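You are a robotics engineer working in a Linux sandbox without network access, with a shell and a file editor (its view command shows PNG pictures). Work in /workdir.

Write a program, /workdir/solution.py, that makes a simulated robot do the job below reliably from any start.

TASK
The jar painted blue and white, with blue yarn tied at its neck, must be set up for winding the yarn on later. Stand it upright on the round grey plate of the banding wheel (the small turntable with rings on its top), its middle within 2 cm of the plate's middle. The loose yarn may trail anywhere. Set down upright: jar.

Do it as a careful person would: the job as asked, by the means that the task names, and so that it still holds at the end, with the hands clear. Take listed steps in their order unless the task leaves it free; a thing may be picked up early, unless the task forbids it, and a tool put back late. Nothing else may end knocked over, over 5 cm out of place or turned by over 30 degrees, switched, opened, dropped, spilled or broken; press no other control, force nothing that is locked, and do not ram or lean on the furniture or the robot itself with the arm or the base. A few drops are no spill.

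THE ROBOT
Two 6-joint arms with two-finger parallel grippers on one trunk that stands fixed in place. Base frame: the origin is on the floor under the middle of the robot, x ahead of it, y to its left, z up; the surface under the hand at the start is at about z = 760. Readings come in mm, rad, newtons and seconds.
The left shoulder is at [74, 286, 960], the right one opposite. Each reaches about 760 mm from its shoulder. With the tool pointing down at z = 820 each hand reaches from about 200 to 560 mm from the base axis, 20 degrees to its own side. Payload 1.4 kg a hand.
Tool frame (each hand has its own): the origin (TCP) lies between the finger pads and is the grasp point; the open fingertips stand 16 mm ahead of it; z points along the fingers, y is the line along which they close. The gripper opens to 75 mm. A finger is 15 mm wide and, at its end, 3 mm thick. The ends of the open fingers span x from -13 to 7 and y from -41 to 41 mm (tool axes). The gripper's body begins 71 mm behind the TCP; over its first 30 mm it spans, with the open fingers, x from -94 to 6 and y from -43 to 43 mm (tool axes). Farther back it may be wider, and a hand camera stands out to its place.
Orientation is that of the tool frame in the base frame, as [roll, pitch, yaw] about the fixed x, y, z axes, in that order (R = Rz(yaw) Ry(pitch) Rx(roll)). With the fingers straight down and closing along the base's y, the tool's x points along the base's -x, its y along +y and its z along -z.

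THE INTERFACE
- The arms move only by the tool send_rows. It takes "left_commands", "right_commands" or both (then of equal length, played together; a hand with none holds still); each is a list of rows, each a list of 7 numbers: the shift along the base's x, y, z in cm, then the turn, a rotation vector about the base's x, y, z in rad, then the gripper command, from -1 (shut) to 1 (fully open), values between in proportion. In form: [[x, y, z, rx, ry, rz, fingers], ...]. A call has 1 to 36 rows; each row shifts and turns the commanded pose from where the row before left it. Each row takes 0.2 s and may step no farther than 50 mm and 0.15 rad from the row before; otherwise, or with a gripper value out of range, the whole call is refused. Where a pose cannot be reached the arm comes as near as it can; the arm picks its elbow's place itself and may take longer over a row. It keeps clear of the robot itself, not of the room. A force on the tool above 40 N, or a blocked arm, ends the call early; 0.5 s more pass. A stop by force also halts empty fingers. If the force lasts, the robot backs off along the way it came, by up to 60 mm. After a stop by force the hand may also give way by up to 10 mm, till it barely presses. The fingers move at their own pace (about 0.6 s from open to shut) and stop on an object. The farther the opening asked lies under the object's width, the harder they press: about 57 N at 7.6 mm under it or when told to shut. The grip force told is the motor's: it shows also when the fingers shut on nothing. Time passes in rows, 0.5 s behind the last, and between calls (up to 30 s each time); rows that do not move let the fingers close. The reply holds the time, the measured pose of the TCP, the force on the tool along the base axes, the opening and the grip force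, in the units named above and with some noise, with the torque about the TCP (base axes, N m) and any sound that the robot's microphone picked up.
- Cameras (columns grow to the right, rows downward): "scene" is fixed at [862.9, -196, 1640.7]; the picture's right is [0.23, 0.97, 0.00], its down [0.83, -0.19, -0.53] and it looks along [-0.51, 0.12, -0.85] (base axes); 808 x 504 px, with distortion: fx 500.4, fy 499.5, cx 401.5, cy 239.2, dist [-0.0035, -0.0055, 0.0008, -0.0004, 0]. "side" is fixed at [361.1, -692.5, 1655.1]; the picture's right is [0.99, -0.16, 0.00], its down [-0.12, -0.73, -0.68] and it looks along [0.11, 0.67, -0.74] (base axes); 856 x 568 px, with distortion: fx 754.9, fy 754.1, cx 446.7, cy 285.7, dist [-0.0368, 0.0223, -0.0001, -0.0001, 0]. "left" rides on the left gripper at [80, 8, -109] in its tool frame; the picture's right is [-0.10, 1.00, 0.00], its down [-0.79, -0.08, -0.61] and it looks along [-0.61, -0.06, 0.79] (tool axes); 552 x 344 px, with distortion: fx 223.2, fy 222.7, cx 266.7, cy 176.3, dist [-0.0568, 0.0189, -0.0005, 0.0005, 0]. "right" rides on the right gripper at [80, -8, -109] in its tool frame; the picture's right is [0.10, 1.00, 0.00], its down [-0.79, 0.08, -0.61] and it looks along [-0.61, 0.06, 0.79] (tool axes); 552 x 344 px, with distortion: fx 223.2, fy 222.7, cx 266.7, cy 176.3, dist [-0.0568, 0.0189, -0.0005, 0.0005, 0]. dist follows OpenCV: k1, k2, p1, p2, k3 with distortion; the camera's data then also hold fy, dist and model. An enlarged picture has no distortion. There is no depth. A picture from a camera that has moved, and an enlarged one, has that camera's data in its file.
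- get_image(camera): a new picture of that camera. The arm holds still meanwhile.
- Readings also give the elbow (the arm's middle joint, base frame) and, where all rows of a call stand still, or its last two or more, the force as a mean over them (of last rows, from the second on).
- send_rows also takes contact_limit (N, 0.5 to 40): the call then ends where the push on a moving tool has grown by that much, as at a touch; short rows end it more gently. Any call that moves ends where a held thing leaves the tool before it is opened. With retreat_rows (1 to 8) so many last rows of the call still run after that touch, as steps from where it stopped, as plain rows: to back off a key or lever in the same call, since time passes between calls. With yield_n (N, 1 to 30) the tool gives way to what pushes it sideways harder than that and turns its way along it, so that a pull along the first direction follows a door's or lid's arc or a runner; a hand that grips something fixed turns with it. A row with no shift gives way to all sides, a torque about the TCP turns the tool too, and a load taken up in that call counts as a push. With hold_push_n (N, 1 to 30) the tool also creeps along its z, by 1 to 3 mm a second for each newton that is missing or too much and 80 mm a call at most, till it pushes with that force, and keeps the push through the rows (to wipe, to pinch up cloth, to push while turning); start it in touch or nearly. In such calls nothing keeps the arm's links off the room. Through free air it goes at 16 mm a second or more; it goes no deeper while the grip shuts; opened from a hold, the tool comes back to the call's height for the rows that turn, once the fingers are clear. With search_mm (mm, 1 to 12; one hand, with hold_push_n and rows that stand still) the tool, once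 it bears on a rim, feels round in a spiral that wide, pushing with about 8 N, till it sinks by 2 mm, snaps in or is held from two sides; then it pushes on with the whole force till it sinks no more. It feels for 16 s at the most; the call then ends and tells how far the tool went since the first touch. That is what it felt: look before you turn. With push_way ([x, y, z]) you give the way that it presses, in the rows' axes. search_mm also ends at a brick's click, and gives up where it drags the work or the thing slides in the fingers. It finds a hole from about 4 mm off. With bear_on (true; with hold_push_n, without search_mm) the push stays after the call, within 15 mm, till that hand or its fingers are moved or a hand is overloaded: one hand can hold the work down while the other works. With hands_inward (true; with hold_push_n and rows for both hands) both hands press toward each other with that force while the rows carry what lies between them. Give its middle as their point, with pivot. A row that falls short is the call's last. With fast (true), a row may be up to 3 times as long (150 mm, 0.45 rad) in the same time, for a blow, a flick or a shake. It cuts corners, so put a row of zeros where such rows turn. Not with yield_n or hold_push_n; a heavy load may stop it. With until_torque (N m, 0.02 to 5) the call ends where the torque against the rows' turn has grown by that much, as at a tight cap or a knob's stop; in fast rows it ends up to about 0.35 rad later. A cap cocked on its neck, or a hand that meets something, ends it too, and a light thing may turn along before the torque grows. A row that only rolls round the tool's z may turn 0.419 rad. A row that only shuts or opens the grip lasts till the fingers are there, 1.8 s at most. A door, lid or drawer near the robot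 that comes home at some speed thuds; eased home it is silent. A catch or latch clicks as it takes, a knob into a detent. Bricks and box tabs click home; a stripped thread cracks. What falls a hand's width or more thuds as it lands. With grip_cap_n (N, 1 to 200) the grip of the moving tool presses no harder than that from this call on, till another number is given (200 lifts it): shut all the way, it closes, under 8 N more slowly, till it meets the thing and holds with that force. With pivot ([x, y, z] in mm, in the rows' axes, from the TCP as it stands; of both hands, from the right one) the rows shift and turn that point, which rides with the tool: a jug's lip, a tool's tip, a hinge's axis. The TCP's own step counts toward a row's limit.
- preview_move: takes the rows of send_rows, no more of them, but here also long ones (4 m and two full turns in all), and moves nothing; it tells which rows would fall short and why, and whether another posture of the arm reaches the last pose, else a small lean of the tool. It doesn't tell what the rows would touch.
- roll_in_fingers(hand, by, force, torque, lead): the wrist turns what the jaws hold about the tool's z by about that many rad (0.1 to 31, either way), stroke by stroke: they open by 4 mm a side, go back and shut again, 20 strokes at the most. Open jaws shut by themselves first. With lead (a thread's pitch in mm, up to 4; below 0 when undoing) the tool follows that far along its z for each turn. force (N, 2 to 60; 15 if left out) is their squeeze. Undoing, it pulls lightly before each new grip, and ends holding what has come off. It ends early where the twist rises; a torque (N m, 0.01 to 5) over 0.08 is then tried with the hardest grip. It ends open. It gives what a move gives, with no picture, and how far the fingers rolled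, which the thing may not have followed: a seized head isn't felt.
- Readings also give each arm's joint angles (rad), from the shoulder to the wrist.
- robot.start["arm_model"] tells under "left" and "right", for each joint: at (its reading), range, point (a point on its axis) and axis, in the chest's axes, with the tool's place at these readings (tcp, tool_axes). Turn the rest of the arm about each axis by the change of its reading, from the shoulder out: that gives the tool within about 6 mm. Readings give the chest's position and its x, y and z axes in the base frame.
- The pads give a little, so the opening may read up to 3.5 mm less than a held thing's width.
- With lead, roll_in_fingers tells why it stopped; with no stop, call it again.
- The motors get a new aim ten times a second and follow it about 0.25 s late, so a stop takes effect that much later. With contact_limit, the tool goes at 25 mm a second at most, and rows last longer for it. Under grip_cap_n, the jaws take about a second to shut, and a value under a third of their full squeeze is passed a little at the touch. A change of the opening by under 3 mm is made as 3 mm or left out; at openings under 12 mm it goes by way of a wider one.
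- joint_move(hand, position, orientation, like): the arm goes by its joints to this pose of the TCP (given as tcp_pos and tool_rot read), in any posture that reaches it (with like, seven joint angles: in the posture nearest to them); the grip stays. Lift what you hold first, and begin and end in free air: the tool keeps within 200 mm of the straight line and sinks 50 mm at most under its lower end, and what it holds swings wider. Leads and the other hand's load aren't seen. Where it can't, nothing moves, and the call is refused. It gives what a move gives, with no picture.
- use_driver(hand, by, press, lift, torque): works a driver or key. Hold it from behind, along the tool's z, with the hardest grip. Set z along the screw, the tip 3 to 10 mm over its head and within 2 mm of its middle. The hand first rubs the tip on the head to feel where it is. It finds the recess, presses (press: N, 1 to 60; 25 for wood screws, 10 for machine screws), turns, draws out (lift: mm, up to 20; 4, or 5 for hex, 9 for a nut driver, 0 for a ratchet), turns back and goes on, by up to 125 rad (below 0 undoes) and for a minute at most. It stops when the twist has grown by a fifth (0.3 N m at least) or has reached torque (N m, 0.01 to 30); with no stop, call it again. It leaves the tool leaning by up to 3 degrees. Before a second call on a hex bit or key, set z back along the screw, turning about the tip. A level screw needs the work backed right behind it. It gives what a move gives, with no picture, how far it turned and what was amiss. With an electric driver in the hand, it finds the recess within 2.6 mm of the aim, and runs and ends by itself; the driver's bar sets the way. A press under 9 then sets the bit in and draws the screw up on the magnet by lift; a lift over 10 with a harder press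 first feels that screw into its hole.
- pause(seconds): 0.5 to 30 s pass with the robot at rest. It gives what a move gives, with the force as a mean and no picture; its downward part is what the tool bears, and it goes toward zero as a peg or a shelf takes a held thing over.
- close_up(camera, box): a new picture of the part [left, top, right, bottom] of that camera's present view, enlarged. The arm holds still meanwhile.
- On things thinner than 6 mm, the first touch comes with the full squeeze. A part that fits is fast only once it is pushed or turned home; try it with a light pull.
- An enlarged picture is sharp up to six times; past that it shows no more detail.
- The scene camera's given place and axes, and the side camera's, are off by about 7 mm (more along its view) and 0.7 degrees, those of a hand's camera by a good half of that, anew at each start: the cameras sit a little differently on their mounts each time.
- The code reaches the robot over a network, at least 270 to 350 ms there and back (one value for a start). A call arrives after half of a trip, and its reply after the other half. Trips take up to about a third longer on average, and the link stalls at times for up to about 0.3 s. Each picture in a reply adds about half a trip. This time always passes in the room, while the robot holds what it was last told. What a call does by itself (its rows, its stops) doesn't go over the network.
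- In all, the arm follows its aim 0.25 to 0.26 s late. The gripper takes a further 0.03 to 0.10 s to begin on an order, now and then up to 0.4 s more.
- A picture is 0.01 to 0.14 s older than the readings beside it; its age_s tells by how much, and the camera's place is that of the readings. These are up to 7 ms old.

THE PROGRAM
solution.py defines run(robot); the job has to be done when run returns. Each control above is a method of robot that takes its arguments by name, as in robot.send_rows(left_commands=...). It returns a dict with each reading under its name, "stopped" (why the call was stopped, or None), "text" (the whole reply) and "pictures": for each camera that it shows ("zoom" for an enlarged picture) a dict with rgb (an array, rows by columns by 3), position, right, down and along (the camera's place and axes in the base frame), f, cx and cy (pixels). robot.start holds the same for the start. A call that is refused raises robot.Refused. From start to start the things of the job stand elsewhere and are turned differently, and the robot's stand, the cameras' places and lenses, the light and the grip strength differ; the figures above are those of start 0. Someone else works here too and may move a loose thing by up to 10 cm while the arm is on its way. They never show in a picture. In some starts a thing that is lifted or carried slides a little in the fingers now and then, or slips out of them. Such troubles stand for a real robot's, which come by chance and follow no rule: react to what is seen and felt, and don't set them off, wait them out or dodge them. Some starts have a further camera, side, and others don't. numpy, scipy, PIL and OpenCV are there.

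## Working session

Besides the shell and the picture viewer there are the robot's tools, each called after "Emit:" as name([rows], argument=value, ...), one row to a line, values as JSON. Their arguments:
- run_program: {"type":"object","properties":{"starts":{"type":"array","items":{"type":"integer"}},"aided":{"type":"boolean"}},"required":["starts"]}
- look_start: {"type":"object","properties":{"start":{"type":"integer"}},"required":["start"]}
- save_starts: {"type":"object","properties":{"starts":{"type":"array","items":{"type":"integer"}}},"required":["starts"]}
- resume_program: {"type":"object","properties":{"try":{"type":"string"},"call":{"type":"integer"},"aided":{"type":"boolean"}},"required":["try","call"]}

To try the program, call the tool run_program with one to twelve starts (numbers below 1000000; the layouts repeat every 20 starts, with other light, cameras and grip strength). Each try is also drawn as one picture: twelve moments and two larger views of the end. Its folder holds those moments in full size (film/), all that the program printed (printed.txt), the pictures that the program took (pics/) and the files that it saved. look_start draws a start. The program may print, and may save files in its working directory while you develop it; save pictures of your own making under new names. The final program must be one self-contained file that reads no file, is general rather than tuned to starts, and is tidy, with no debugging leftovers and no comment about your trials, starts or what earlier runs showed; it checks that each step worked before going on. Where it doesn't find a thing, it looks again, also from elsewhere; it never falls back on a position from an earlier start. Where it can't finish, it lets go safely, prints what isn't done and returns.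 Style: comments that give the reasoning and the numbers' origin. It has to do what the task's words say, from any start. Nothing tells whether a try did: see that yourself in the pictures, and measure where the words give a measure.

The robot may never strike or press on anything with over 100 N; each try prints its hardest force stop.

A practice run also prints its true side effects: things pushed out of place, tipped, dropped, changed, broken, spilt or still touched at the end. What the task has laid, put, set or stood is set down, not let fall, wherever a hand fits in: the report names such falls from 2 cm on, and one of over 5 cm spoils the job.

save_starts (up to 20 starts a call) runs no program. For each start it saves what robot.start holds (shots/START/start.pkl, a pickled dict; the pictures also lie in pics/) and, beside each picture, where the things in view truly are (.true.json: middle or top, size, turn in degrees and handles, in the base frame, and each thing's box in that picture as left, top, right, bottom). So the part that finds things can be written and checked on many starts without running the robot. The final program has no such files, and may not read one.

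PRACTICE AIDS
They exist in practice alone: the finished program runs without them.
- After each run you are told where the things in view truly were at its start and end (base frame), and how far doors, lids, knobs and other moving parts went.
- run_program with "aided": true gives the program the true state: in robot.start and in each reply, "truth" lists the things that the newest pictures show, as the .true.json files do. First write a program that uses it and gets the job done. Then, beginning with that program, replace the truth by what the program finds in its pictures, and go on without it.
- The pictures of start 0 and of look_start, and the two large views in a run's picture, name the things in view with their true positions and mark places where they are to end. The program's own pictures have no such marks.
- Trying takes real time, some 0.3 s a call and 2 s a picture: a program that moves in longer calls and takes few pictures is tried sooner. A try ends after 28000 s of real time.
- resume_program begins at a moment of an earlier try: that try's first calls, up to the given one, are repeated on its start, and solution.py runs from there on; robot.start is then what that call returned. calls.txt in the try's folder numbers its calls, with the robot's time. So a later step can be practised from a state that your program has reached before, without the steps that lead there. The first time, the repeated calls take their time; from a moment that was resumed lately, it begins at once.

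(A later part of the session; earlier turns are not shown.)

Emit:
run_program(starts=[21891,13066,48804,99402,7381], aided=true)

```text
start 21891: the program ran to its end; ended at 141 s after 90 calls; force stops 0; side effects: none; picture: runs/026_start21891/film.png
truly, at the start (base frame, mm): leaf-patterned jar middle [656.0, -58.0, 827.0], turned 42.0 degrees; banding wheel top [410.0, 14.0, 820.0], turned -135.0 degrees; banding wheel head middle [410.0, 14.0, 814.0], turned to -0.0 degrees (shut 0.0, open 360.0); banding wheel middle [410.0, 14.0, 781.0], turned -135.0 degrees; pearl flower middle [269.0, -473.0, 762.0], turned -50.0 degrees; length of yarn middle [641.0, -219.0, 767.0]; pearl flower middle [284.0, -487.0, 762.0], turned 35.0 degrees; pearl flower middle [271.0, -500.0, 762.0], turned 52.0 degrees; backing card middle [244.0, -499.0, 760.0], turned -135.0 degrees
truly, at the end (base frame, mm): leaf-patterned jar middle [412.0, 16.0, 888.0], turned 42.0 degrees; banding wheel top [410.0, 14.0, 820.0], turned -134.0 degrees; pearl flower middle [243.0, -472.0, 762.0], turned -118.0 degrees; pearl flower middle [255.0, -459.0, 762.0], turned -135.0 degrees; pearl flower middle [257.0, -486.0, 762.0], turned -33.0 degrees; pearl flower middle [230.0, -484.0, 762.0], turned -101.0 degrees; pearl flower middle [244.0, -499.0, 762.0], turned -16.0 degrees; pearl flower middle [271.0, -500.0, 762.0], turned 52.0 degrees; pearl flower middle [217.0, -497.0, 762.0], turned -84.0 degrees; backing card middle [244.0, -499.0, 760.0], turned -135.0 degrees; pearl flower middle [258.0, -513.0, 762.0], turned 69.0 degrees; pearl flower middle [231.0, -511.0, 762.0], turned 1.0 degrees; pearl flower middle [245.0, -525.0, 762.0], turned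 86.0 degrees; pearl flower middle [204.0, -510.0, 762.0], turned -67.0 degrees; pearl flower middle [218.0, -524.0, 762.0], turned 18.0 degrees; pearl flower middle [233.0, -538.0, 762.0], turned 103.0 degrees
truly, parts that move: banding wheel head turns from 0 (shut) to 360 (open) degrees: -0 at the start, -1.3 to 0.6 on the way, 0.6 at the end; white tea light button slides from 0 (shut) to 2 (open) mm: -0 at the start, -0 to -0 on the way, -0 at the end; glue gun switch slides from 0 (shut) to 13 (open) mm: 0 at the start, 0 to 0 on the way, 0 at the end; hot-melt rod in the glue gun slides from 0 (shut) to 46 (open) mm: 0 at the start, 0 to 0 on the way, 0 at the end; glue gun trigger turns from 0 (shut) to 22 (open) degrees: -0 at the start, -0 to -0 on the way, -0 at the end; leaf punch lever turns from 0 (shut) to 14 (open) degrees: -0 at the start, -0 to -0 on the way, -0 at the end
Done: the jar stands 2 mm from the plate's middle.

start 13066: the program ran to its end; ended at 146 s after 94 calls; force stops 0; side effects: none; picture: runs/026_start13066/film.png
truly, at the start (base frame, mm): leaf-patterned jar middle [672.0, 13.0, 827.0], turned 16.0 degrees; banding wheel top [481.0, 85.0, 820.0], turned -135.0 degrees; banding wheel head middle [481.0, 85.0, 814.0], turned to -0.0 degrees (shut 0.0, open 360.0); banding wheel middle [481.0, 85.0, 781.0], turned -135.0 degrees; length of yarn middle [572.0, -56.0, 768.0]; pearl flower middle [326.0, -388.0, 762.0], turned -135.0 degrees; pearl flower middle [313.0, -401.0, 762.0], turned -118.0 degrees; pearl flower middle [340.0, -402.0, 762.0], turned -50.0 degrees; pearl flower middle [301.0, -414.0, 762.0], turned -101.0 degrees; pearl flower middle [327.0, -415.0, 762.0], turned -33.0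 degrees; pearl flower middle [288.0, -426.0, 762.0], turned -84.0 degrees; pearl flower middle [354.0, -416.0, 762.0], turned 35.0 degrees; pearl flower middle [315.0, -428.0, 762.0], turned -16.0 degrees; backing card middle [315.0, -428.0, 760.0], turned -135.0 degrees; pearl flower middle [342.0, -429.0, 762.0], turned 52.0 degrees; pearl flower middle [275.0, -439.0, 762.0], turned -67.0 degrees
truly, at the end (base frame, mm): leaf-patterned jar middle [484.0, 88.0, 888.0], turned 38.0 degrees; banding wheel top [481.0, 85.0, 820.0], turned -135.0 degrees; glue gun switch middle [291.0, -614.0, 854.0], slid to 0.0 (shut 0.0, open 13.0); glue gun middle [288.0, -610.0, 808.0], turned 120.0 degrees; wooden heart middle [212.0, -445.0, 762.0], turned -135.0 degrees; hot-melt rod in the glue gun middle [319.0, -664.0, 856.0], slid to 0.0 (shut 0.0, open 46.0); pearl flower middle [275.0, -439.0, 762.0], turned -67.0 degrees; pearl flower middle [289.0, -453.0, 762.0], turned 18.0 degrees; pearl flower middle [303.0, -467.0, 762.0], turned 103.0 degrees; wooden star middle [179.0, -485.0, 762.0], turned -110.0 degrees; pearl flower middle [288.0, -426.0, 762.0], turned -84.0 degrees; pearl flower middle [302.0, -440.0, 762.0], turned 1.0 degrees; pearl flower middle [316.0, -455.0, 762.0], turned 86.0 degrees; pearl flower middle [301.0, -414.0, 762.0], turned -101.0 degrees; pearl flower middle [315.0, -428.0, 762.0], turned -16.0 degrees; backing card middle [315.0, -428.0, 760.0], turned -135.0 degrees
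truly, parts that move: banding wheel head turns from 0 (shut) to 360 (open) degrees: -0 at the start, -0.5 to 1.1 on the way, -0.4 at the end; glue gun switch slides from 0 (shut) to 13 (open) mm: 0 at the start, 0 to 0 on the way, 0 at the end; hot-melt rod in the glue gun slides from 0 (shut) to 46 (open) mm: 0 at the start, 0 to 0 on the way, 0 at the end
Done: the jar stands 3 mm from the plate's middle.

start 48804: the program ran to its end; ended at 523 s after 294 calls; force stops 0; side effects: none; picture: runs/026_start48804/film.png
truly, at the start (base frame, mm): leaf-patterned jar middle [709.0, -54.0, 827.0], turned -89.0 degrees; banding wheel top [445.0, 50.0, 820.0], turned -135.0 degrees; glue gun switch middle [255.0, -650.0, 854.0], slid to 0.0 (shut 0.0, open 13.0); pearl flower middle [253.0, -462.0, 762.0], turned -84.0 degrees; pearl flower middle [265.0, -449.0, 762.0], turned -101.0 degrees; pearl flower middle [267.0, -476.0, 762.0], turned 1.0 degrees; pearl flower middle [279.0, -463.0, 762.0], turned -16.0 degrees; pearl flower middle [240.0, -474.0, 762.0], turned -67.0 degrees; pearl flower middle [254.0, -489.0, 762.0], turned 18.0 degrees; pearl flower middle [278.0, -436.0, 762.0], turned -118.0 degrees; pearl flower middle [281.0, -490.0, 762.0], turned 86.0 degrees; backing card middle [279.0, -463.0, 760.0], turned -135.0 degrees; pearl flower middle [268.0, -503.0, 762.0], turned 103.0 degrees; wooden heart middle [176.0, -480.0, 762.0], turned -135.0 degrees; glitter foam strip middle [319.0, -559.0, 761.0], turned -132.0 degrees; glitter foam strip middle [361.0, -523.0, 761.0], turned -138.0 degrees
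truly, at the end (base frame, mm): leaf-patterned jar middle [445.0, 53.0, 888.0], turned -140.0 degrees; banding wheel top [445.0, 50.0, 820.0], turned -132.0 degrees; glue gun switch middle [255.0, -650.0, 854.0], slid to 0.0 (shut 0.0, open 13.0); pearl flower middle [240.0, -474.0, 762.0], turned -67.0 degrees; pearl flower middle [253.0, -462.0, 762.0], turned -84.0 degrees; pearl flower middle [254.0, -489.0, 762.0], turned 18.0 degrees; pearl flower middle [267.0, -476.0, 762.0], turned 1.0 degrees; pearl flower middle [265.0, -449.0, 762.0], turned -101.0 degrees; pearl flower middle [279.0, -463.0, 762.0], turned -16.0 degrees; pearl flower middle [268.0, -503.0, 762.0], turned 103.0 degrees; pearl flower middle [278.0, -436.0, 762.0], turned -118.0 degrees; backing card middle [279.0, -463.0, 760.0], turned -135.0 degrees; wooden heart middle [176.0, -480.0, 762.0], turned -135.0 degrees; glue gun middle [253.0, -645.0, 808.0], turned 120.0 degrees; wooden star middle [144.0, -521.0, 762.0], turned -110.0 degrees; glitter foam strip middle [319.0, -559.0, 761.0], turned -132.0 degrees
truly, parts that move: glue gun switch slides from 0 (shut) to 13 (open) mm: 0 at the start, 0 to 0 on the way, 0 at the end; banding wheel head turns from 0 (shut) to 360 (open) degrees: -0 at the start, -0 to 3.2 on the way, 3 at the end; white tea light button slides from 0 (shut) to 2 (open) mm: -0 at the start, -0 to -0 on the way, -0 at the end; yellow tea light button slides from 0 (shut) to 2 (open) mm: -0 at the start, -0 to -0 on the way, -0 at the end; pink tea light button slides from 0 (shut) to 2 (open) mm: -0 at the start, -0 to -0 on the way, -0 at the end; hot-melt rod in the glue gun slides from 0 (shut) to 46 (open) mm: 0 at the start, 0 to 0 on the way, 0 at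 the end; glue gun trigger turns from 0 (shut) to 22 (open) degrees: -0 at the start, -0 to -0 on the way, -0 at the end; leaf punch lever turns from 0 (shut) to 14 (open) degrees: -0 at the start, -0 to -0 on the way, -0 at the end
Setback: the right arm stopped: stopped in row 18 (right hand): the held thing left the tool; the commanded pose is now the measured one.
Setback: the fingers did not get to their place on the jar.
Setback: the jar has slid in the fingers.
Setback: the fingers did not get to their place on the jar.
Done: the jar stands 2 mm from the plate's middle.

start 99402: the program ran to its end; ended at 140 s after 88 calls; force stops 0; side effects: none; picture: runs/026_start99402/film.png
truly, at the start (base frame, mm): leaf-patterned jar middle [764.0, 189.0, 827.0], turned 8.0 degrees; banding wheel top [587.0, -120.0, 820.0], turned -45.0 degrees; banding wheel head middle [587.0, -120.0, 814.0], turned to -0.0 degrees (shut 0.0, open 360.0); banding wheel middle [587.0, -120.0, 781.0], turned -45.0 degrees; square glass jar middle [332.0, 467.0, 822.0], turned -45.0 degrees
truly, at the end (base frame, mm): leaf-patterned jar middle [589.0, -127.0, 888.0], turned -39.0 degrees; banding wheel top [587.0, -120.0, 820.0], turned -42.0 degrees; square glass jar middle [332.0, 467.0, 822.0], turned -45.0 degrees; paint brush middle [287.0, 564.0, 765.0], turned 43.0 degrees; paint brush middle [262.0, 597.0, 765.0], turned 45.0 degrees; paint brush middle [237.0, 631.0, 765.0], turned 47.0 degrees; rinsing glass middle [449.0, 584.0, 815.0], turned -45.0 degrees; wooden plaque middle [385.0, 725.0, 766.0], turned -41.0 degrees; square glass jar middle [594.0, 559.0, 822.0], turned -45.0 degrees; old label middle [620.0, 533.0, 809.0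], turned 45.0 degrees; brush pot middle [447.0, 801.0, 807.0], turned -45.0 degrees
truly, parts that move: banding wheel head turns from 0 (shut) to 360 (open) degrees: -0 at the start, -0 to 3.2 on the way, 2.9 at the end; white tea light button slides from 0 (shut) to 2 (open) mm: -0 at the start, -0 to -0 on the way, -0 at the end; pink tea light button slides from 0 (shut) to 2 (open) mm: -0 at the start, -0 to -0 on the way, -0 at the end; yellow tea light button slides from 0 (shut) to 2 (open) mm: -0 at the start, -0 to -0 on the way, -0 at the end
Done: the jar stands 4 mm from the plate's middle.

start 7381: the program ran to its end; ended at 301 s after 168 calls; force stops 0; side effects: none; picture: runs/026_start7381/film.png
truly, at the start (base frame, mm): leaf-patterned jar middle [763.0, -89.0, 827.0], turned 55.0 degrees; banding wheel top [516.0, 191.0, 820.0], turned -135.0 degrees; glue gun switch middle [326.0, -508.0, 854.0], slid to 0.0 (shut 0.0, open 13.0); hot-melt rod in the glue gun middle [355.0, -558.0, 856.0], slid to 0.0 (shut 0.0, open 46.0); glue gun middle [323.0, -504.0, 808.0], turned 120.0 degrees; glue gun trigger middle [328.0, -511.0, 793.0], turned to -0.0 degrees (shut 0.0, open 22.0); wooden star middle [214.0, -379.0, 762.0], turned -110.0 degrees; wooden heart middle [176.0, -410.0, 762.0], turned -85.0 degrees; wooden heart middle [247.0, -339.0, 762.0], turned -135.0 degrees; pearl flower middle [325.0, -347.0, 762.0], turned 18.0 degrees; pearl flower middle [310.0, -333.0, 762.0], turned -67.0 degrees; glitter foam strip middle [390.0, -418.0, 761.0], turned -132.0 degrees; pearl flower middle [337.0, -334.0, 762.0], turned 1.0 degrees; pearl flower middle [323.0, -320.0, 762.0], turned -84.0 degrees; wooden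 star middle [145.0, -450.0, 762.0], turned -60.0 degrees; backing card middle [350.0, -322.0, 760.0], turned -135.0 degrees
truly, at the end (base frame, mm): leaf-patterned jar middle [515.0, 193.0, 888.0], turned 45.0 degrees; banding wheel top [516.0, 191.0, 820.0], turned -137.0 degrees; glue gun switch middle [326.0, -508.0, 854.0], slid to 0.0 (shut 0.0, open 13.0); hot-melt rod in the glue gun middle [355.0, -558.0, 856.0], slid to 0.0 (shut 0.0, open 46.0); glue gun middle [323.0, -504.0, 808.0], turned 120.0 degrees; glue gun trigger middle [328.0, -511.0, 793.0], turned to -0.0 degrees (shut 0.0, open 22.0); wooden heart middle [176.0, -410.0, 762.0], turned -85.0 degrees; wooden star middle [214.0, -379.0, 762.0], turned -110.0 degrees; wooden star middle [145.0, -450.0, 762.0], turned -60.0 degrees; wooden heart middle [247.0, -339.0, 762.0], turned -135.0 degrees; pearl flower middle [325.0, -347.0, 762.0], turned 18.0 degrees; pearl flower middle [310.0, -333.0, 762.0], turned -67.0 degrees; glitter foam strip middle [390.0, -418.0, 761.0], turned -132.0 degrees; pearl flower middle [337.0, -334.0, 762.0], turned 1.0 degrees; pearl flower middle [323.0, -320.0, 762.0], turned -84.0 degrees; hair dryer middle [170.0, -647.0, 793.0], turned 43.0 degrees
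truly, parts that move: glue gun switch slides from 0 (shut) to 13 (open) mm: 0 at the start, 0 to 0 on the way, 0 at the end; hot-melt rod in the glue gun slides from 0 (shut) to 46 (open) mm: 0 at the start, 0 to 0 on the way, 0 at the end; glue gun trigger turns from 0 (shut) to 22 (open) degrees: -0 at the start, -0 to -0 on the way, -0 at the end; leaf punch lever turns from 0 (shut) to 14 (open) degrees: -0 at the start, -0 to -0 on the way, -0 at the end; banding wheel head turns from 0 (shut) to 360 (open) degrees: -0 at the start, -2.8 to -0 on the way, -1.6 at the end; yellow tea light button slides from 0 (shut) to 2 (open) mm: -0 at the start, -0 to -0 on the way, -0 at the end; white tea light button slides from 0 (shut) to 2 (open) mm: -0 at the start, -0 to -0 on the way, -0 at the end; pink tea light button slides from 0 (shut) to 2 (open) mm: -0 at the start, -0 to -0 on the way, -0 at the end
Setback: the hand's camera lost sight of the jar.
Done: the jar stands 2 mm from the plate's middle.
```

```bash
cd /workdir/runs; cut -c1-190 026_start48804/trace.txt | grep -v "plate s\| way \|carry" | head -150
```

```text
  0.0 survey <[715.2 -51.7 753.1] t[-0.1 -0.2] s0.79> <[449.9  47.7 809.8] t[-0.1  0. ] s0.91> <[710.8 -53.7 762.4] t[0.  0.3] s0.79> <[446.   47.  826.8] t[-0.2 -0.2] s0.91> T[709.0, -54.0]
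  0.0 sided -109.7 
 20.7 track <[708.2 -46.5 757.6] t[ 1.  -0.9] s0.81> [-4.  -1.5  3. ] T[709.0, -54.0] 760.0 0
 20.7 far <[708.2 -46.5 757.6] t[ 1.  -0.9] s0.81> [ 3.8 -0.2 -4.2] 0.8 
 20.7 sided -193.9 
 20.7 plan right 130.0 70.0 15.0 (array([-93.1, -36.4,   0. ]), np.float64(-54.999999999999986)) 
 31.1 track <[709.5 -52.  759.4] t[ 0.3 -0.6] s0.75> [-0.1 -4.9  1.8] T[709.0, -54.0] 760.0 0
 31.1 approach 90 [-83.2   6.1  28.5] yaw 54 
 34.2 track <[710.1 -49.3 759.5] t[ 0.  -0.2] s0.55> [0.  3.5 0.1] T[709.0, -54.0] 760.0 0
 34.2 approach 45 [-49.5  -5.5  13.9] yaw 54 
 37.4 track <[710.1 -49.4 759.9] t[-0.1 -0.4] s0.53> [-0.3 -0.5  0.4] T[709.0, -54.0] 760.0 0
 37.4 approach 18 [-17.5   0.4   7.1] yaw 55 
 40.0 track <[710.  -49.5 760.2] t[-0.3 -0.6] s0.53> [-0.6 -0.5  0.2] T[709.0, -54.0] 760.0 0
 40.0 approach 3 [-2.4 -0.3  2.4] yaw 55 
 42.4 track <[710.5 -48.8 760.6] t[-0.9 -1.1] s0.64> [-0.8 -0.3  0.3] T[709.0, -53.0] 760.0 0
 42.4 look [-1.4 -0.5  2.2] 63.7 
 57.9 track <[717.3 -50.8 779.6] t[-1.4 -1.4] s0.68> [-0.6 -0.2  0.1] T[713.0, -53.0] 776.0 0
 57.9 look [-0.7 -0.7  2.1] 63.7 
Setback: the right arm stopped: stopped in row 18 (right hand): the held thing left the tool; the commanded pose is now the measured one.
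 78.6 track <[698.2 -53.9 867.4] t[-2.1  0.7] s0.10> [ 9.8 16.8 -1.8] T[687.0, -56.0] 760.0 0
 78.6 look None 74.9 
 98.1 survey <[693.8 -54.5 755.2] t[-0.  -0.2] s0.79> <[450.1  47.7 810.3] t[-0.2 -0. ] s0.95> <[689.  -56.  760.9] t[0.2 0.4] s0.86> <[446.   46.5 827.3] t[-0.2 -0.2] s0.98> T[687.0, -56.0]
 98.1 sided 58.0 
111.0 track <[685.9 -50.4 757.8] t[ 1.  -0.5] s0.74> [-3.2 -0.8  2.9] T[687.0, -56.0] 760.0 0
111.0 far <[685.9 -50.4 757.8] t[ 1.  -0.5] s0.74> [ 3.8 -0.2 -4.2] 0.8 
111.0 sided 151.3 
111.0 plan right 105.0 75.0 29.8 None 
121.0 track <[684.5 -58.6 758.8] t[ 0.3 -0.3] s0.65> [-3.  -7.9  1. ] T[687.0, -56.0] 760.0 0
121.0 approach 90 [-79.2   4.7  63.8] yaw 7 
124.3 track <[684.4 -55.3 759.1] t[-0.2 -0.4] s0.75> [-1.   3.2  0.3] T[687.0, -56.0] 760.0 0
124.3 approach 45 [-49.   -5.7  57.8] yaw 6 
127.3 track <[685.5 -54.7 758.9] t[-0.2 -0.3] s0.54> [ 1.1  0.7 -0.2] T[687.0, -56.0] 760.0 0
127.3 approach 18 [-19.4   0.2  45.9] yaw 4 
130.0 track <[688.2 -53.  760.1] t[-0.  -0.2] s0.55> [3.  1.9 1.3] T[687.0, -56.0] 760.0 0
130.0 approach 3 [-6.5  2.  40. ] yaw 2 
132.6 sink [ 0.2 -0.9 32.4] 74.9 T[687.0, -56.0] 760.0 0
134.2 sink [ 0.3 -0.3 23.3] 74.9 T[687.0, -56.0] 760.0 0
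136.0 sink [ 1.9 -1.4 21.5] 74.9 T[687.0, -56.0] 760.0 0
137.7 sink [ 2.3 -1.  21. ] 74.9 T[686.0, -56.0] 760.0 0
139.4 sink [ 2.5 -0.8 20.7] 74.9 T[686.0, -56.0] 760.0 0
141.0 sink [ 2.3 -0.9 20.3] 74.9 T[686.0, -56.0] 760.0 0
142.7 sink [ 2.3 -1.2 19.9] 74.9 T[686.0, -56.0] 760.0 0
144.5 sink [ 2.4 -0.8 19.6] 74.9 T[686.0, -56.0] 760.0 0
146.2 sink [ 2.3 -1.  19.1] 74.9 T[686.0, -56.0] 760.0 0
147.9 sink [ 2.9 -0.9 18.5] 74.9 T[686.0, -56.0] 760.0 0
149.6 sink [ 3.  -0.9 18.1] 74.9 T[686.0, -56.0] 760.0 0
Setback: the fingers did not get to their place on the jar.
170.5 track <[700.6 -53.8 826.7] t[ 1.5 -0. ] s0.22> [12.7 -2.  18.4] T[685.0, -55.0] 760.0 0
170.5 look None 74.9 
186.0 survey <[692.1 -53.3 754.7] t[-0.  -0.2] s0.79> <[450.1  47.7 810.3] t[-0.2 -0. ] s0.95> <[687.3 -55.  761.6] t[0.2 0.4] s0.84> <[446.   46.5 827.3] t[-0.2 -0.2] s0.98> T[685.0, -55.0]
186.0 sided 58.1 
199.0 track <[684.9 -49.3 757.8] t[ 0.9 -0.5] s0.73> [-2.8 -0.7  2.6] T[685.0, -55.0] 760.0 0
199.0 far <[684.9 -49.3 757.8] t[ 0.9 -0.5] s0.73> [ 3.8 -0.2 -4.2] 0.8 
199.0 sided 150.9 
199.0 plan right 105.0 75.0 30.7 None 
209.0 track <[682.8 -57.5 758.5] t[ 0.2 -0.3] s0.63> [-3.6 -7.8  0.7] T[685.0, -55.0] 760.0 0
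209.0 approach 90 [-80.5   3.5  64.2] yaw 7 
212.2 track <[683.1 -54.1 758.9] t[-0.3 -0.4] s0.71> [-0.8  3.1  0.4] T[685.0, -55.0] 760.0 0
212.2 approach 45 [-48.5  -6.   56.9] yaw 7 
215.2 track <[685.  -53.  759.3] t[-0.5 -0.5] s0.59> [1.4 1.  0.4] T[685.0, -55.0] 760.0 0
215.2 approach 18 [-19.7   0.6  44.5] yaw 5 
217.9 track <[685.6 -52.8 759.5] t[-0.7 -0.6] s0.63> [ 0.3 -0.   0.2] T[685.0, -55.0] 760.0 0
217.9 approach 3 [-2.8 -0.8 42.2] yaw 3 
220.1 sink [ 0.3  0.4 35.3] 74.9 T[685.0, -55.0] 760.0 0
221.8 sink [ 1.1  0.4 30. ] 74.9 T[685.0, -55.0] 760.0 0
223.4 sink [-0.   0.1 18.6] 74.9 T[685.0, -55.0] 760.0 0
225.1 sink [ 0.5 -0.2 13. ] 74.9 T[685.0, -54.0] 760.0 0
226.8 sink [0.  0.  2.9] 74.9 T[685.0, -54.0] 760.0 0
228.1 sink [ 0.6 -0.4  0.1] 74.9 T[685.0, -54.0] 760.0 0
229.7 track <[686.8 -52.3 761. ] t[-1.  -1.2] s0.50> [ 0.5 -0.9  1.2] T[684.0, -54.0] 760.0 0
229.7 look [ 0.9  0.6 -1.1] 71.9 
243.1 track <[692.1 -54.8 773.2] t[-0.7 -1. ] s0.50> [-0.  0. -0.] T[689.0, -55.0] 770.0 0
243.1 look [ 0.9  0.5 -1.1] 71.9 
251.2 track <[612.3 -16.  791. ] t[-3.8  0.6] s0.12> [  1.8   2.3 -11.9] T[605.0, -19.0] 760.0 1
251.2 look None 63.4 
Setback: the jar has slid in the fingers.
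289.9 track <[578.5 -40.9 822.9] t[-3.9 -1. ] s0.10> [ -9.1 -11.5  -6.4] T[600.0, -20.0] 760.0 0
289.9 look None 74.6 
304.1 survey <[608.5 -19.5 755.6] t[-0.1 -0.2] s0.70> <[450.1  47.7 810.3] t[-0.2 -0. ] s0.95> <[602.4 -22.4 763.6] t[0.  0.5] s0.87> <[446.   46.5 827.4] t[-0.1 -0.2] s0.99> T[600.0, -20.0]
304.1 sided 40.2 
316.7 track <[599.1 -14.2 757.2] t[ 1.3 -0.5] s0.68> [-4.4 -1.9  3.5] T[600.0, -20.0] 760.0 0
316.7 far <[599.1 -14.2 757.2] t[ 1.3 -0.5] s0.68> [ 3.8 -0.2 -4.2] 0.8 
316.7 sided 79.8 
316.7 plan right 105.0 55.0 2.8 None 
324.9 track <[601.5 -17.5 758.2] t[ 1.  -0.6] s0.78> [ 1.7 -3.5  1. ] T[600.0, -20.0] 760.0 0
324.9 approach 90 [-85.8   5.3  68.9] yaw 0 
328.2 track <[601.9 -18.1 759. ] t[ 0.9 -0.7] s0.81> [ 0.2 -0.9  0.7] T[600.0, -20.0] 760.0 0
328.2 approach 45 [-46.5   0.8  52. ] yaw -1 
331.0 track <[602.3 -17.7 759.2] t[ 0.5 -0.8] s0.77> [-0.4  0.2  0.2] T[600.0, -20.0] 760.0 0
331.0 approach 18 [-17.4  -0.9  47.2] yaw -3 
333.4 track <[602.7 -18.  759.1] t[ 0.3 -1. ] s0.77> [ 0.  -0.5 -0. ] T[600.0, -20.0] 760.0 0
333.4 approach 3 [-2.  -0.4 41.8] yaw -4 
335.6 sink [ 0.9  0.3 36.5] 74.6 T[600.0, -20.0] 760.0 0
337.3 sink [ 1.3  0.4 31.2] 74.6 T[600.0, -20.0] 760.0 0
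338.9 sink [ 1.6  0.6 27.6] 74.6 T[600.0, -20.0] 760.0 0
340.6 sink [ 2.6 -0.1 26.2] 74.6 T[601.0, -20.0] 760.0 0
342.2 sink [ 4.5  0.4 24.9] 74.6 T[601.0, -20.0] 760.0 0
343.9 sink [ 5.4  0.1 23.7] 74.6 T[600.0, -20.0] 760.0 0
345.8 sink [ 5.6 -0.2 23.2] 74.6 T[600.0, -20.0] 760.0 0
347.7 sink [ 5.4 -0.1 22.6] 74.6 T[600.0, -20.0] 760.0 0
349.6 sink [ 5.3 -0.1 22.2] 74.6 T[600.0, -20.0] 760.0 0
351.5 sink [ 5.2 -0.3 21.8] 74.6 T[600.0, -20.0] 760.0 0
353.3 sink [ 5.  -0.4 21.3] 74.6 T[600.0, -20.0] 760.0 0
Setback: the fingers did not get to their place on the jar.
376.0 track <[615.7  -9.6 804.8] t[ 2.6 -1. ] s0.17> [14.4  7.4 -3.1] T[599.0, -21.0] 760.0 0
376.0 look None 74.6 
390.9 survey <[607.3 -20.6 755.1] t[-0.1 -0.2] s0.69> <[450.1  47.7 810.3] t[-0.2 -0. ] s0.95> <[601.1 -24.  764.4] t[0.  0.5] s0.86> <[446.   46.5 827.4] t[-0.1 -0.2] s0.99> T[599.0, -21.0]
390.9 sided 42.7 
403.5 track <[598.5 -15.2 757.2] t[ 1.2 -0.5] s0.71> [-3.8 -2.   3.1] T[599.0, -21.0] 760.0 0
403.5 far <[598.5 -15.2 757.2] t[ 1.2 -0.5] s0.71> [ 3.8 -0.2 -4.2] 0.8 
403.5 sided 82.4 
403.5 plan right 105.0 55.0 3.4 None 
411.7 track <[600.7 -18.6 757.9] t[ 0.9 -0.6] s0.76> [ 1.8 -3.5  0.6] T[599.0, -21.0] 760.0 0
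411.7 approach 90 [-85.9   7.1  67.8] yaw 0 
415.1 track <[601.1 -19.4 759. ] t[ 0.7 -0.7] s0.82> [-0.1 -1.1  1.1] T[599.0, -21.0] 760.0 0
415.1 approach 45 [-44.4   1.1  52.9] yaw -1 
417.9 track <[601.3 -19.4 759.3] t[ 0.4 -0.8] s0.79> [-0.5 -0.2  0.3] T[599.0, -21.0] 760.0 0
417.9 approach 18 [-17.2  -1.1  46.8] yaw -3 
420.4 track <[600.8 -18.7 759.5] t[ 0.  -0.8] s0.72> [-1.1  0.7  0.2] T[599.0, -21.0] 760.0 0
420.4 approach 3 [-4.2 -1.9 40. ] yaw -3 
422.6 sink [ 0.6 -1.2 35.8] 74.6 T[599.0, -21.0] 760.0 0
424.3 sink [ 3.8  1.  32.6] 74.6 T[599.0, -20.0] 760.0 0
425.9 sink [ 1.8  0.8 24.7] 74.6 T[599.0, -20.0] 760.0 0
427.6 sink [-2.1  0.2 13.2] 74.6 T[599.0, -20.0] 760.0 0
429.2 sink [-0.6  0.3  5.8] 74.6 T[599.0, -20.0] 760.0 0
430.7 sink [ 0.6  0.4 -0.4] 74.6 T[599.0, -20.0] 760.0 0
432.5 track <[601.5 -18.7 759.6] t[ 0.3 -1.2] s0.63> [ 0.9 -0.5  0.6] T[599.0, -20.0] 760.0 0
432.5 look [ 0.2  1.1 -1. ] 71.3 
445.1 track <[606.9 -21.8 773.7] t[ 0.8 -1. ] s0.64> [ 0.2 -0.2 -0. ] T[605.0, -23.0] 772.0 0
445.1 look [ 0.2  1.3 -1. ] 71.3 
448.7 track <[599.3 -17.4 792. ] t[ 0.5 -0.7] s0.66> [0.3 0.4 0. ] T[598.0, -19.0] 790.0 1
448.7 look [-0.1  1.1 -1. ] 71.3 
456.9 track <[599.8 -17.  847.3] t[ 1.7 -0.9] s0.70> [ 0.3 -0.7 -0.3] T[599.0, -17.0] 846.0 0
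456.9 look [-0.   1.8 -0.7] 71.3 
461.9 track <[447.5  51.2 858.5] t[ 1.1 -1.4] s0.66> [-2.1 -1.1  0.1] T[447.0, 48.0] 857.0 0
461.9 look [ 2.2  1.3 -0.8] 71.0 
502.9 track <[449.9  52.4 888. ] t[ 1.3 -0.8] s0.12> [ 4.1 -2.8 15.3] T[445.0, 53.0] 820.0 0
502.9 look None 74.9 
517.2 survey <[450.7  51.  807.8] t[-0.4  0.1] s0.58> <[450.1  47.7 810.3] t[-0.2 -0. ] s0.95> <[446.5  48.4 826.4] t[-0.2  0.3] s0.69> <[446.   46.5 827.4] t[-0.1 -0.2] s0.99> T[445.0, 53.0
517.2 sided 24.9 
Done: the jar stands 2 mm from the plate's middle.
```

```bash
cd /workdir/runs; cut -c1-190 026_start7381/trace.txt | grep -v "plate s\| way \|carry" | head -70; ls 025_start21891/pics | head -30; cat ../dev/base.py ../dev/util.py ../dev/mont.py ../dev/showlog.py
```

```text
  0.0 survey <[753.5 -81.3 754.3] t[ 0.3 -1.1] s0.79> <[507.5 192.7 813.8] t[ 0.1 -0.4] s0.90> <[754.4 -87.5 758. ] t[-0.  -0.3] s0.81> <[507.7 191.9 822.8] t[0.4 0. ] s0.95> T[763.0, -89.0]
  0.0 sided -119.8 
 20.3 track <[772.1 -87.7 772.3] t[-1.7  1.9] s0.80> [-3.3 -0.4  2.1] T[763.0, -89.0] 760.0 0
 20.3 far <[772.1 -87.7 772.3] t[-1.7  1.9] s0.80> [-3.6  2.4  6.3] 0.8 
 20.3 sided 125.9 
 20.3 plan right 130.0 85.0 0.0 (array([-95.8, -28.6,   0. ]), np.float64(-40.0)) 
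 32.2 track <[761.6 -91.8 774.5] t[-2.   1.2] s0.56> [-11.2  -5.7   2.3] T[763.0, -89.0] 760.0 0
 32.2 approach 90 [-76.    3.8  23.8] yaw 42 
 35.4 track <[761.8 -93.3 773.6] t[-2.   0.7] s0.38> [ 0.4 -2.4 -1. ] T[763.0, -89.0] 760.0 0
 35.4 approach 45 [-43.1   4.5  21.9] yaw 41 
 38.5 track <[762.  -92.4 772.2] t[-2.   0.9] s0.33> [ 0.2  1.2 -1.4] T[763.0, -89.0] 760.0 0
 38.5 approach 18 [-20.2  -0.8   9.2] yaw 39 
 41.4 track <[765.6 -90.2 774. ] t[-1.7  0.4] s0.26> [4.2 1.1 1.8] T[763.0, -89.0] 760.0 0
Setback: the hand's camera lost sight of the jar.
 57.0 survey <[753.5 -81.7 753.4] t[ 0.4 -1.1] s0.80> <[507.5 192.7 813.8] t[ 0.1 -0.4] s0.90> <[754.4 -87.5 758. ] t[-0.  -0.3] s0.81> <[507.7 191.9 822.8] t[0.4 0. ] s0.95> T[763.0, -89.0]
 57.0 sided -119.5 
 70.4 track <[771.8 -87.6 772.3] t[-1.7  1.9] s0.78> [-3.1 -0.5  1.9] T[763.0, -89.0] 760.0 0
 70.4 far <[771.8 -87.6 772.3] t[-1.7  1.9] s0.78> [-3.6  2.6  6.4] 0.8 
 70.4 sided -125.7 
 70.4 plan right 130.0 85.0 0.0 (array([-95.8, -28.6,   0. ]), np.float64(-40.00000000000001)) 
 82.5 track <[762.2 -90.9 774.7] t[-2.2  1.1] s0.60> [-10.7  -5.1   2.4] T[763.0, -89.0] 760.0 0
 82.5 approach 90 [-78.    2.1  22.7] yaw 41 
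 85.5 track <[762.2 -92.9 773.9] t[-2.3  0.7] s0.41> [-0.2 -2.8 -0.9] T[763.0, -89.0] 760.0 0
 85.5 approach 45 [-42.2   4.4  19.6] yaw 40 
 88.6 track <[761.5 -92.1 771.7] t[-2.5  0.8] s0.36> [-1.1  1.  -2.2] T[763.0, -89.0] 760.0 0
 88.6 approach 18 [-15.5  -1.4  11.7] yaw 37 
 91.2 track <[762.5 -89.9 772. ] t[-2.7  0.5] s0.37> [0.6 1.5 0.3] T[763.0, -89.0] 760.0 0
 91.2 approach 3 [-4.1 -2.   2.6] yaw 36 
 93.5 sink [-0.8 -0.3 -0.5] 75.0 T[763.0, -89.0] 760.0 0
 95.2 track <[763.7 -89.7 772.6] t[-2.8 -0.1] s0.37> [ 0.3 -1.3  0.2] T[764.0, -91.0] 760.0 0
 95.2 look [-0.7  1.2 -0.6] 63.6 
110.8 track <[766.1 -96.2 785. ] t[-2.2  0. ] s0.40> [ 0.1 -0.3  0.1] T[766.0, -96.0] 768.0 1
110.8 look [-0.6  1.5 -0.7] 63.6 
151.9 track <[ 689.7 -113.8  823.8] t[-2.4  1.7] s0.08> [10.5  1.6  1.2] T[690.0, -119.0] 759.0 2
151.9 look None 74.5 
167.0 survey <[ 677.5 -111.2  754.2] t[ 2.8 -1.2] s0.84> <[507.5 192.7 813.8] t[ 0.1 -0.4] s0.90> <[ 677.4 -116.7  758.3] t[ 2.2 -0.8] s0.73> <[508.3 191.8 823.7] t[ 0.3 -0.1] s0.96> T[690.0
167.0 sided 52.4 
179.3 track <[ 694.9 -117.6  771.5] t[0.9 1.5] s0.67> [-2.4 -0.8  1.5] T[690.0, -119.0] 759.0 2
179.3 far <[ 694.9 -117.6  771.5] t[0.9 1.5] s0.67> [-2.8  2.6  5.2] 0.8 
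179.3 sided 72.0 
179.3 plan right 105.0 75.0 1.0 None 
189.5 track <[ 685.5 -121.7  773.3] t[0.4 0.4] s0.67> [-10.4  -6.5   1.9] T[690.0, -119.0] 759.0 2
189.5 approach 90 [-75.3   5.8  68.3] yaw 0 
192.5 track <[ 686.7 -120.8  772.2] t[0.2 0.4] s0.63> [ 0.7  1.  -1.1] T[690.0, -119.0] 759.0 2
192.5 approach 45 [-48.7  -0.2  53.3] yaw 1 
195.6 track <[ 686.6 -119.5  771.4] t[0.4 0.3] s0.61> [ 0.3  1.1 -0.9] T[690.0, -119.0] 759.0 2
195.6 approach 18 [-16.7  -1.9  48.6] yaw 2 
198.1 track <[ 686.1 -117.6  770.7] t[0.6 0.5] s0.59> [-0.1  2.4 -0.7] T[690.0, -119.0] 759.0 2
198.1 approach 3 [-3.1 -3.2 43.4] yaw 2 
200.6 sink [-0.  -1.5 36.7] 74.5 T[689.0, -119.0] 759.0 2
202.2 sink [-0.7  0.4 28.2] 74.5 T[689.0, -119.0] 759.0 2
203.9 sink [ 1.4  0.4 19.7] 74.5 T[689.0, -119.0] 759.0 2
205.6 sink [ 1.3  0.5 13.9] 74.5 T[689.0, -119.0] 759.0 2
207.3 sink [-0.1  0.8  7.2] 74.5 T[689.0, -119.0] 759.0 2
209.0 sink [-1.1 -0.2 -2.9] 74.5 T[689.0, -119.0] 759.0 2
210.5 track <[ 685.9 -116.3  770.9] t[ 1.7 -0.2] s0.39> [ 2.1 -0.3  0.1] T[690.0, -119.0] 759.0 2
210.5 look [-2.7  0.4 -3.1] 71.9 
224.4 track <[ 684.9 -124.8  780.7] t[ 2.6 -0.4] s0.40> [-1.4 -0.8 -0.5] T[689.0, -127.0] 766.0 4
224.4 look [-1.3  0.6 -2.5] 71.9 
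230.9 track <[596.6  40.9 801. ] t[ 1.9 -0.5] s0.37> [ 0.8 -0.   1. ] T[601.0, 35.0] 786.0 3
230.9 look [-1.9  1.  -3.6] 71.9 
238.4 track <[596.8  41.2 856.4] t[-0.   0.7] s0.40> [ 0.6  1.9 -0.2] T[599.0, 36.0] 842.0 1
238.4 look [-3.3  0.  -3.4] 71.9 
242.6 track <[518.5 195.4 876.7] t[-3.6  0.2] s0.42> [-2.1  1.   0.2] T[519.0, 188.0] 859.0 2
242.6 look [-2.6 -1.7 -3.7] 71.9 
280.6 track <[515.5 182.1 896.8] t[-1.8  0.5] s0.16> [  1.9 -20.8   7.5] T[515.0, 193.0] 820.0 0
280.6 look None 75.0 
295.6 survey <[505.6 195.  812.3] t[ 0.2 -0.7] s0.50> <[507.5 192.7 813.8] t[ 0.1 -0.4] s0.90> <[507.2 193.6 822.5] t[ 0.3 -0.1] s0.62> <[508.3 191.8 823.7] t[ 0.3 -0.1] s0.96> T[515.0, 193.
295.6 sided 103.5 
Done: the jar stands 2 mm from the plate's middle.
000_left.json
000_left.png
000_right.json
000_right.png
000_scene.json
000_scene.png
000_side.json
000_side.png
001_scene.json
001_scene.png
002_zoom.json
002_zoom.png
003_zoom.json
003_zoom.png
004_side.json
004_side.png
005_zoom.json
005_zoom.png
006_zoom.json
006_zoom.png
011_right.json
011_right.png
012_zoom.json
012_zoom.png
015_zoom.json
015_zoom.png
017_zoom.json
017_zoom.png
020_zoom.json
020_zoom.png
import numpy as np, pickle
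from scipy.spatial.transform import Rotation as Rot
np.set_printoptions(precision=1,suppress=True,linewidth=200)
UP=np.array([0,0,1.])
def tool_frame(heading,lean):
    h=np.array([np.cos(heading),np.sin(heading),0])
    z=np.sin(lean)*h-np.cos(lean)*UP
    y=np.cross(UP,h)
    return np.column_stack([np.cross(y,z),y,z])
class Arm:
    def __init__(s,robot,hand):
        s.r=robot; s.h=hand; s.rep=robot.start; s.g=1.0
    @property
    def p(s): return np.array(s.rep[s.h+'_tcp_pos'])
    @property
    def R(s): return Rot.from_euler('xyz',s.rep[s.h+'_tool_rot']).as_matrix()
    def rows(s,rows,**kw):
        s.rep=s.r.send_rows(**{s.h+'_commands':[[float(x) for x in r] for r in rows]},**kw); return s.rep
    def go(s,p,R=None,step=30,turn=0.1,**kw):
        d=np.array(p)-s.p; w=np.zeros(3) if R is None else Rot.from_matrix(R@s.R.T).as_rotvec()
        n=int(max(1,np.ceil(np.linalg.norm(d)/step),np.ceil(np.linalg.norm(w)/turn)))
        s.rows([[*(d/n/10),*(w/n),s.g]]*n+[[0,0,0,0,0,0,s.g]]*2,**kw)
        e=np.zeros(3) if R is None else Rot.from_matrix(R@s.R.T).as_rotvec()
        print('go',np.array(p),'err',s.p-p,np.degrees(e),'F',s.rep[s.h+'_wrist_force'],'w',s.rep[s.h+'_width'],s.rep['stopped'],'t',s.rep['time'],list(s.rep.get('pictures',{})))
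def truth(rep):
    return {t['name']:t for t in rep['truth'] if t['name']!='banding wheel' or 'top' in t}
def project(cam,P):
    d=np.atleast_2d(P)-cam['position']; z=d@cam['along']
    return np.stack([cam['cx']+cam['f']*(d@cam['right'])/z, cam['cy']+cam['f']*(d@cam['down'])/z],-1)
def zoom(robot,name,cam,P,h):
    u,v=project(cam,P)[0]; r=h*cam['f']/((np.array(P)-cam['position'])@cam['along']); H,W=cam['rgb'].shape[:2]
    box=[int(max(0,u-r)),int(max(0,v-r)),int(min(W,u+r)),int(min(H,v+r))]
    return robot.close_up(camera=name,box=box)['pictures']['zoom']
import sys,json,glob,cv2,numpy as np
sys.path.insert(0,'dev'); from mont import mont
np.set_printoptions(precision=1,suppress=True,linewidth=200)
def load(f):
    p=json.load(open(f[:-4]+'.json')); p={k:(np.array(v) if isinstance(v,list) else v) for k,v in p.items()}
    p['rgb']=cv2.imread(f)[:,:,::-1].copy(); return p
def draw(view,model,pose,im=None,col=(0,0,255)):
    if im is None: im=view.picture['rgb'][:,:,::-1].copy()
    P=model.edges((view.eye-pose.at)@pose.axes)[0]
    for u in view.project(P@pose.axes.T+pose.at):
        if np.isfinite(u).all() and abs(u).max()<1e4: cv2.circle(im,tuple(np.round(u).astype(int)),1,col,-1)
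    return im
import sys, cv2, numpy as np
def mont(ims, cols, w=None):
    if w: ims=[cv2.resize(i,(w,int(i.shape[0]*w/i.shape[1])),interpolation=cv2.INTER_AREA if w<i.shape[1] else cv2.INTER_CUBIC) for i in ims]
    H=max(i.shape[0] for i in ims); W=max(i.shape[1] for i in ims)
    rows=(len(ims)+cols-1)//cols
    out=np.zeros((rows*H,cols*W,3),np.uint8)
    for k,i in enumerate(ims):
        out[k//cols*H:k//cols*H+i.shape[0],k%cols*W:k%cols*W+i.shape[1]]=i
    return out
if __name__=='__main__':
    out,cols,w=sys.argv[1],int(sys.argv[2]),int(sys.argv[3])
    ims=[]
    for f in sys.argv[4:]:
        im=cv2.imread(f)
        if im is None: continue
        cv2.putText(im,f[-32:],(5,18),0,0.55,(0,0,255),2)
        ims.append(im)
    cv2.imwrite(out,mont(ims,cols,w or None))
from util import *; from p1 import *; import pickle
ims=[]
sel=[int(x) for x in sys.argv[1].split(',')]
for r in sys.argv[2:]:
    L=pickle.load(open(f'runs/{r}/log.pkl','rb'))
    for k in sel:
        if k>=len(L): ims.append(np.zeros((344,552,3),np.uint8)); continue
        pic,eye,a0,A0,a,A,sup,tcp,TA=L[k]; v=View(pic,eye-pic['position'])
        im=draw(v,JAR,Pose(a,A))[::-1,::-1].copy(); cv2.putText(im,f'{r} {k} {sup:.2f}',(5,18),0,0.6,(0,255,255),2); ims.append(im)
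cv2.imwrite('dev/m1.png',mont(ims,len(sel),min(552,1950//len(sel))))
```

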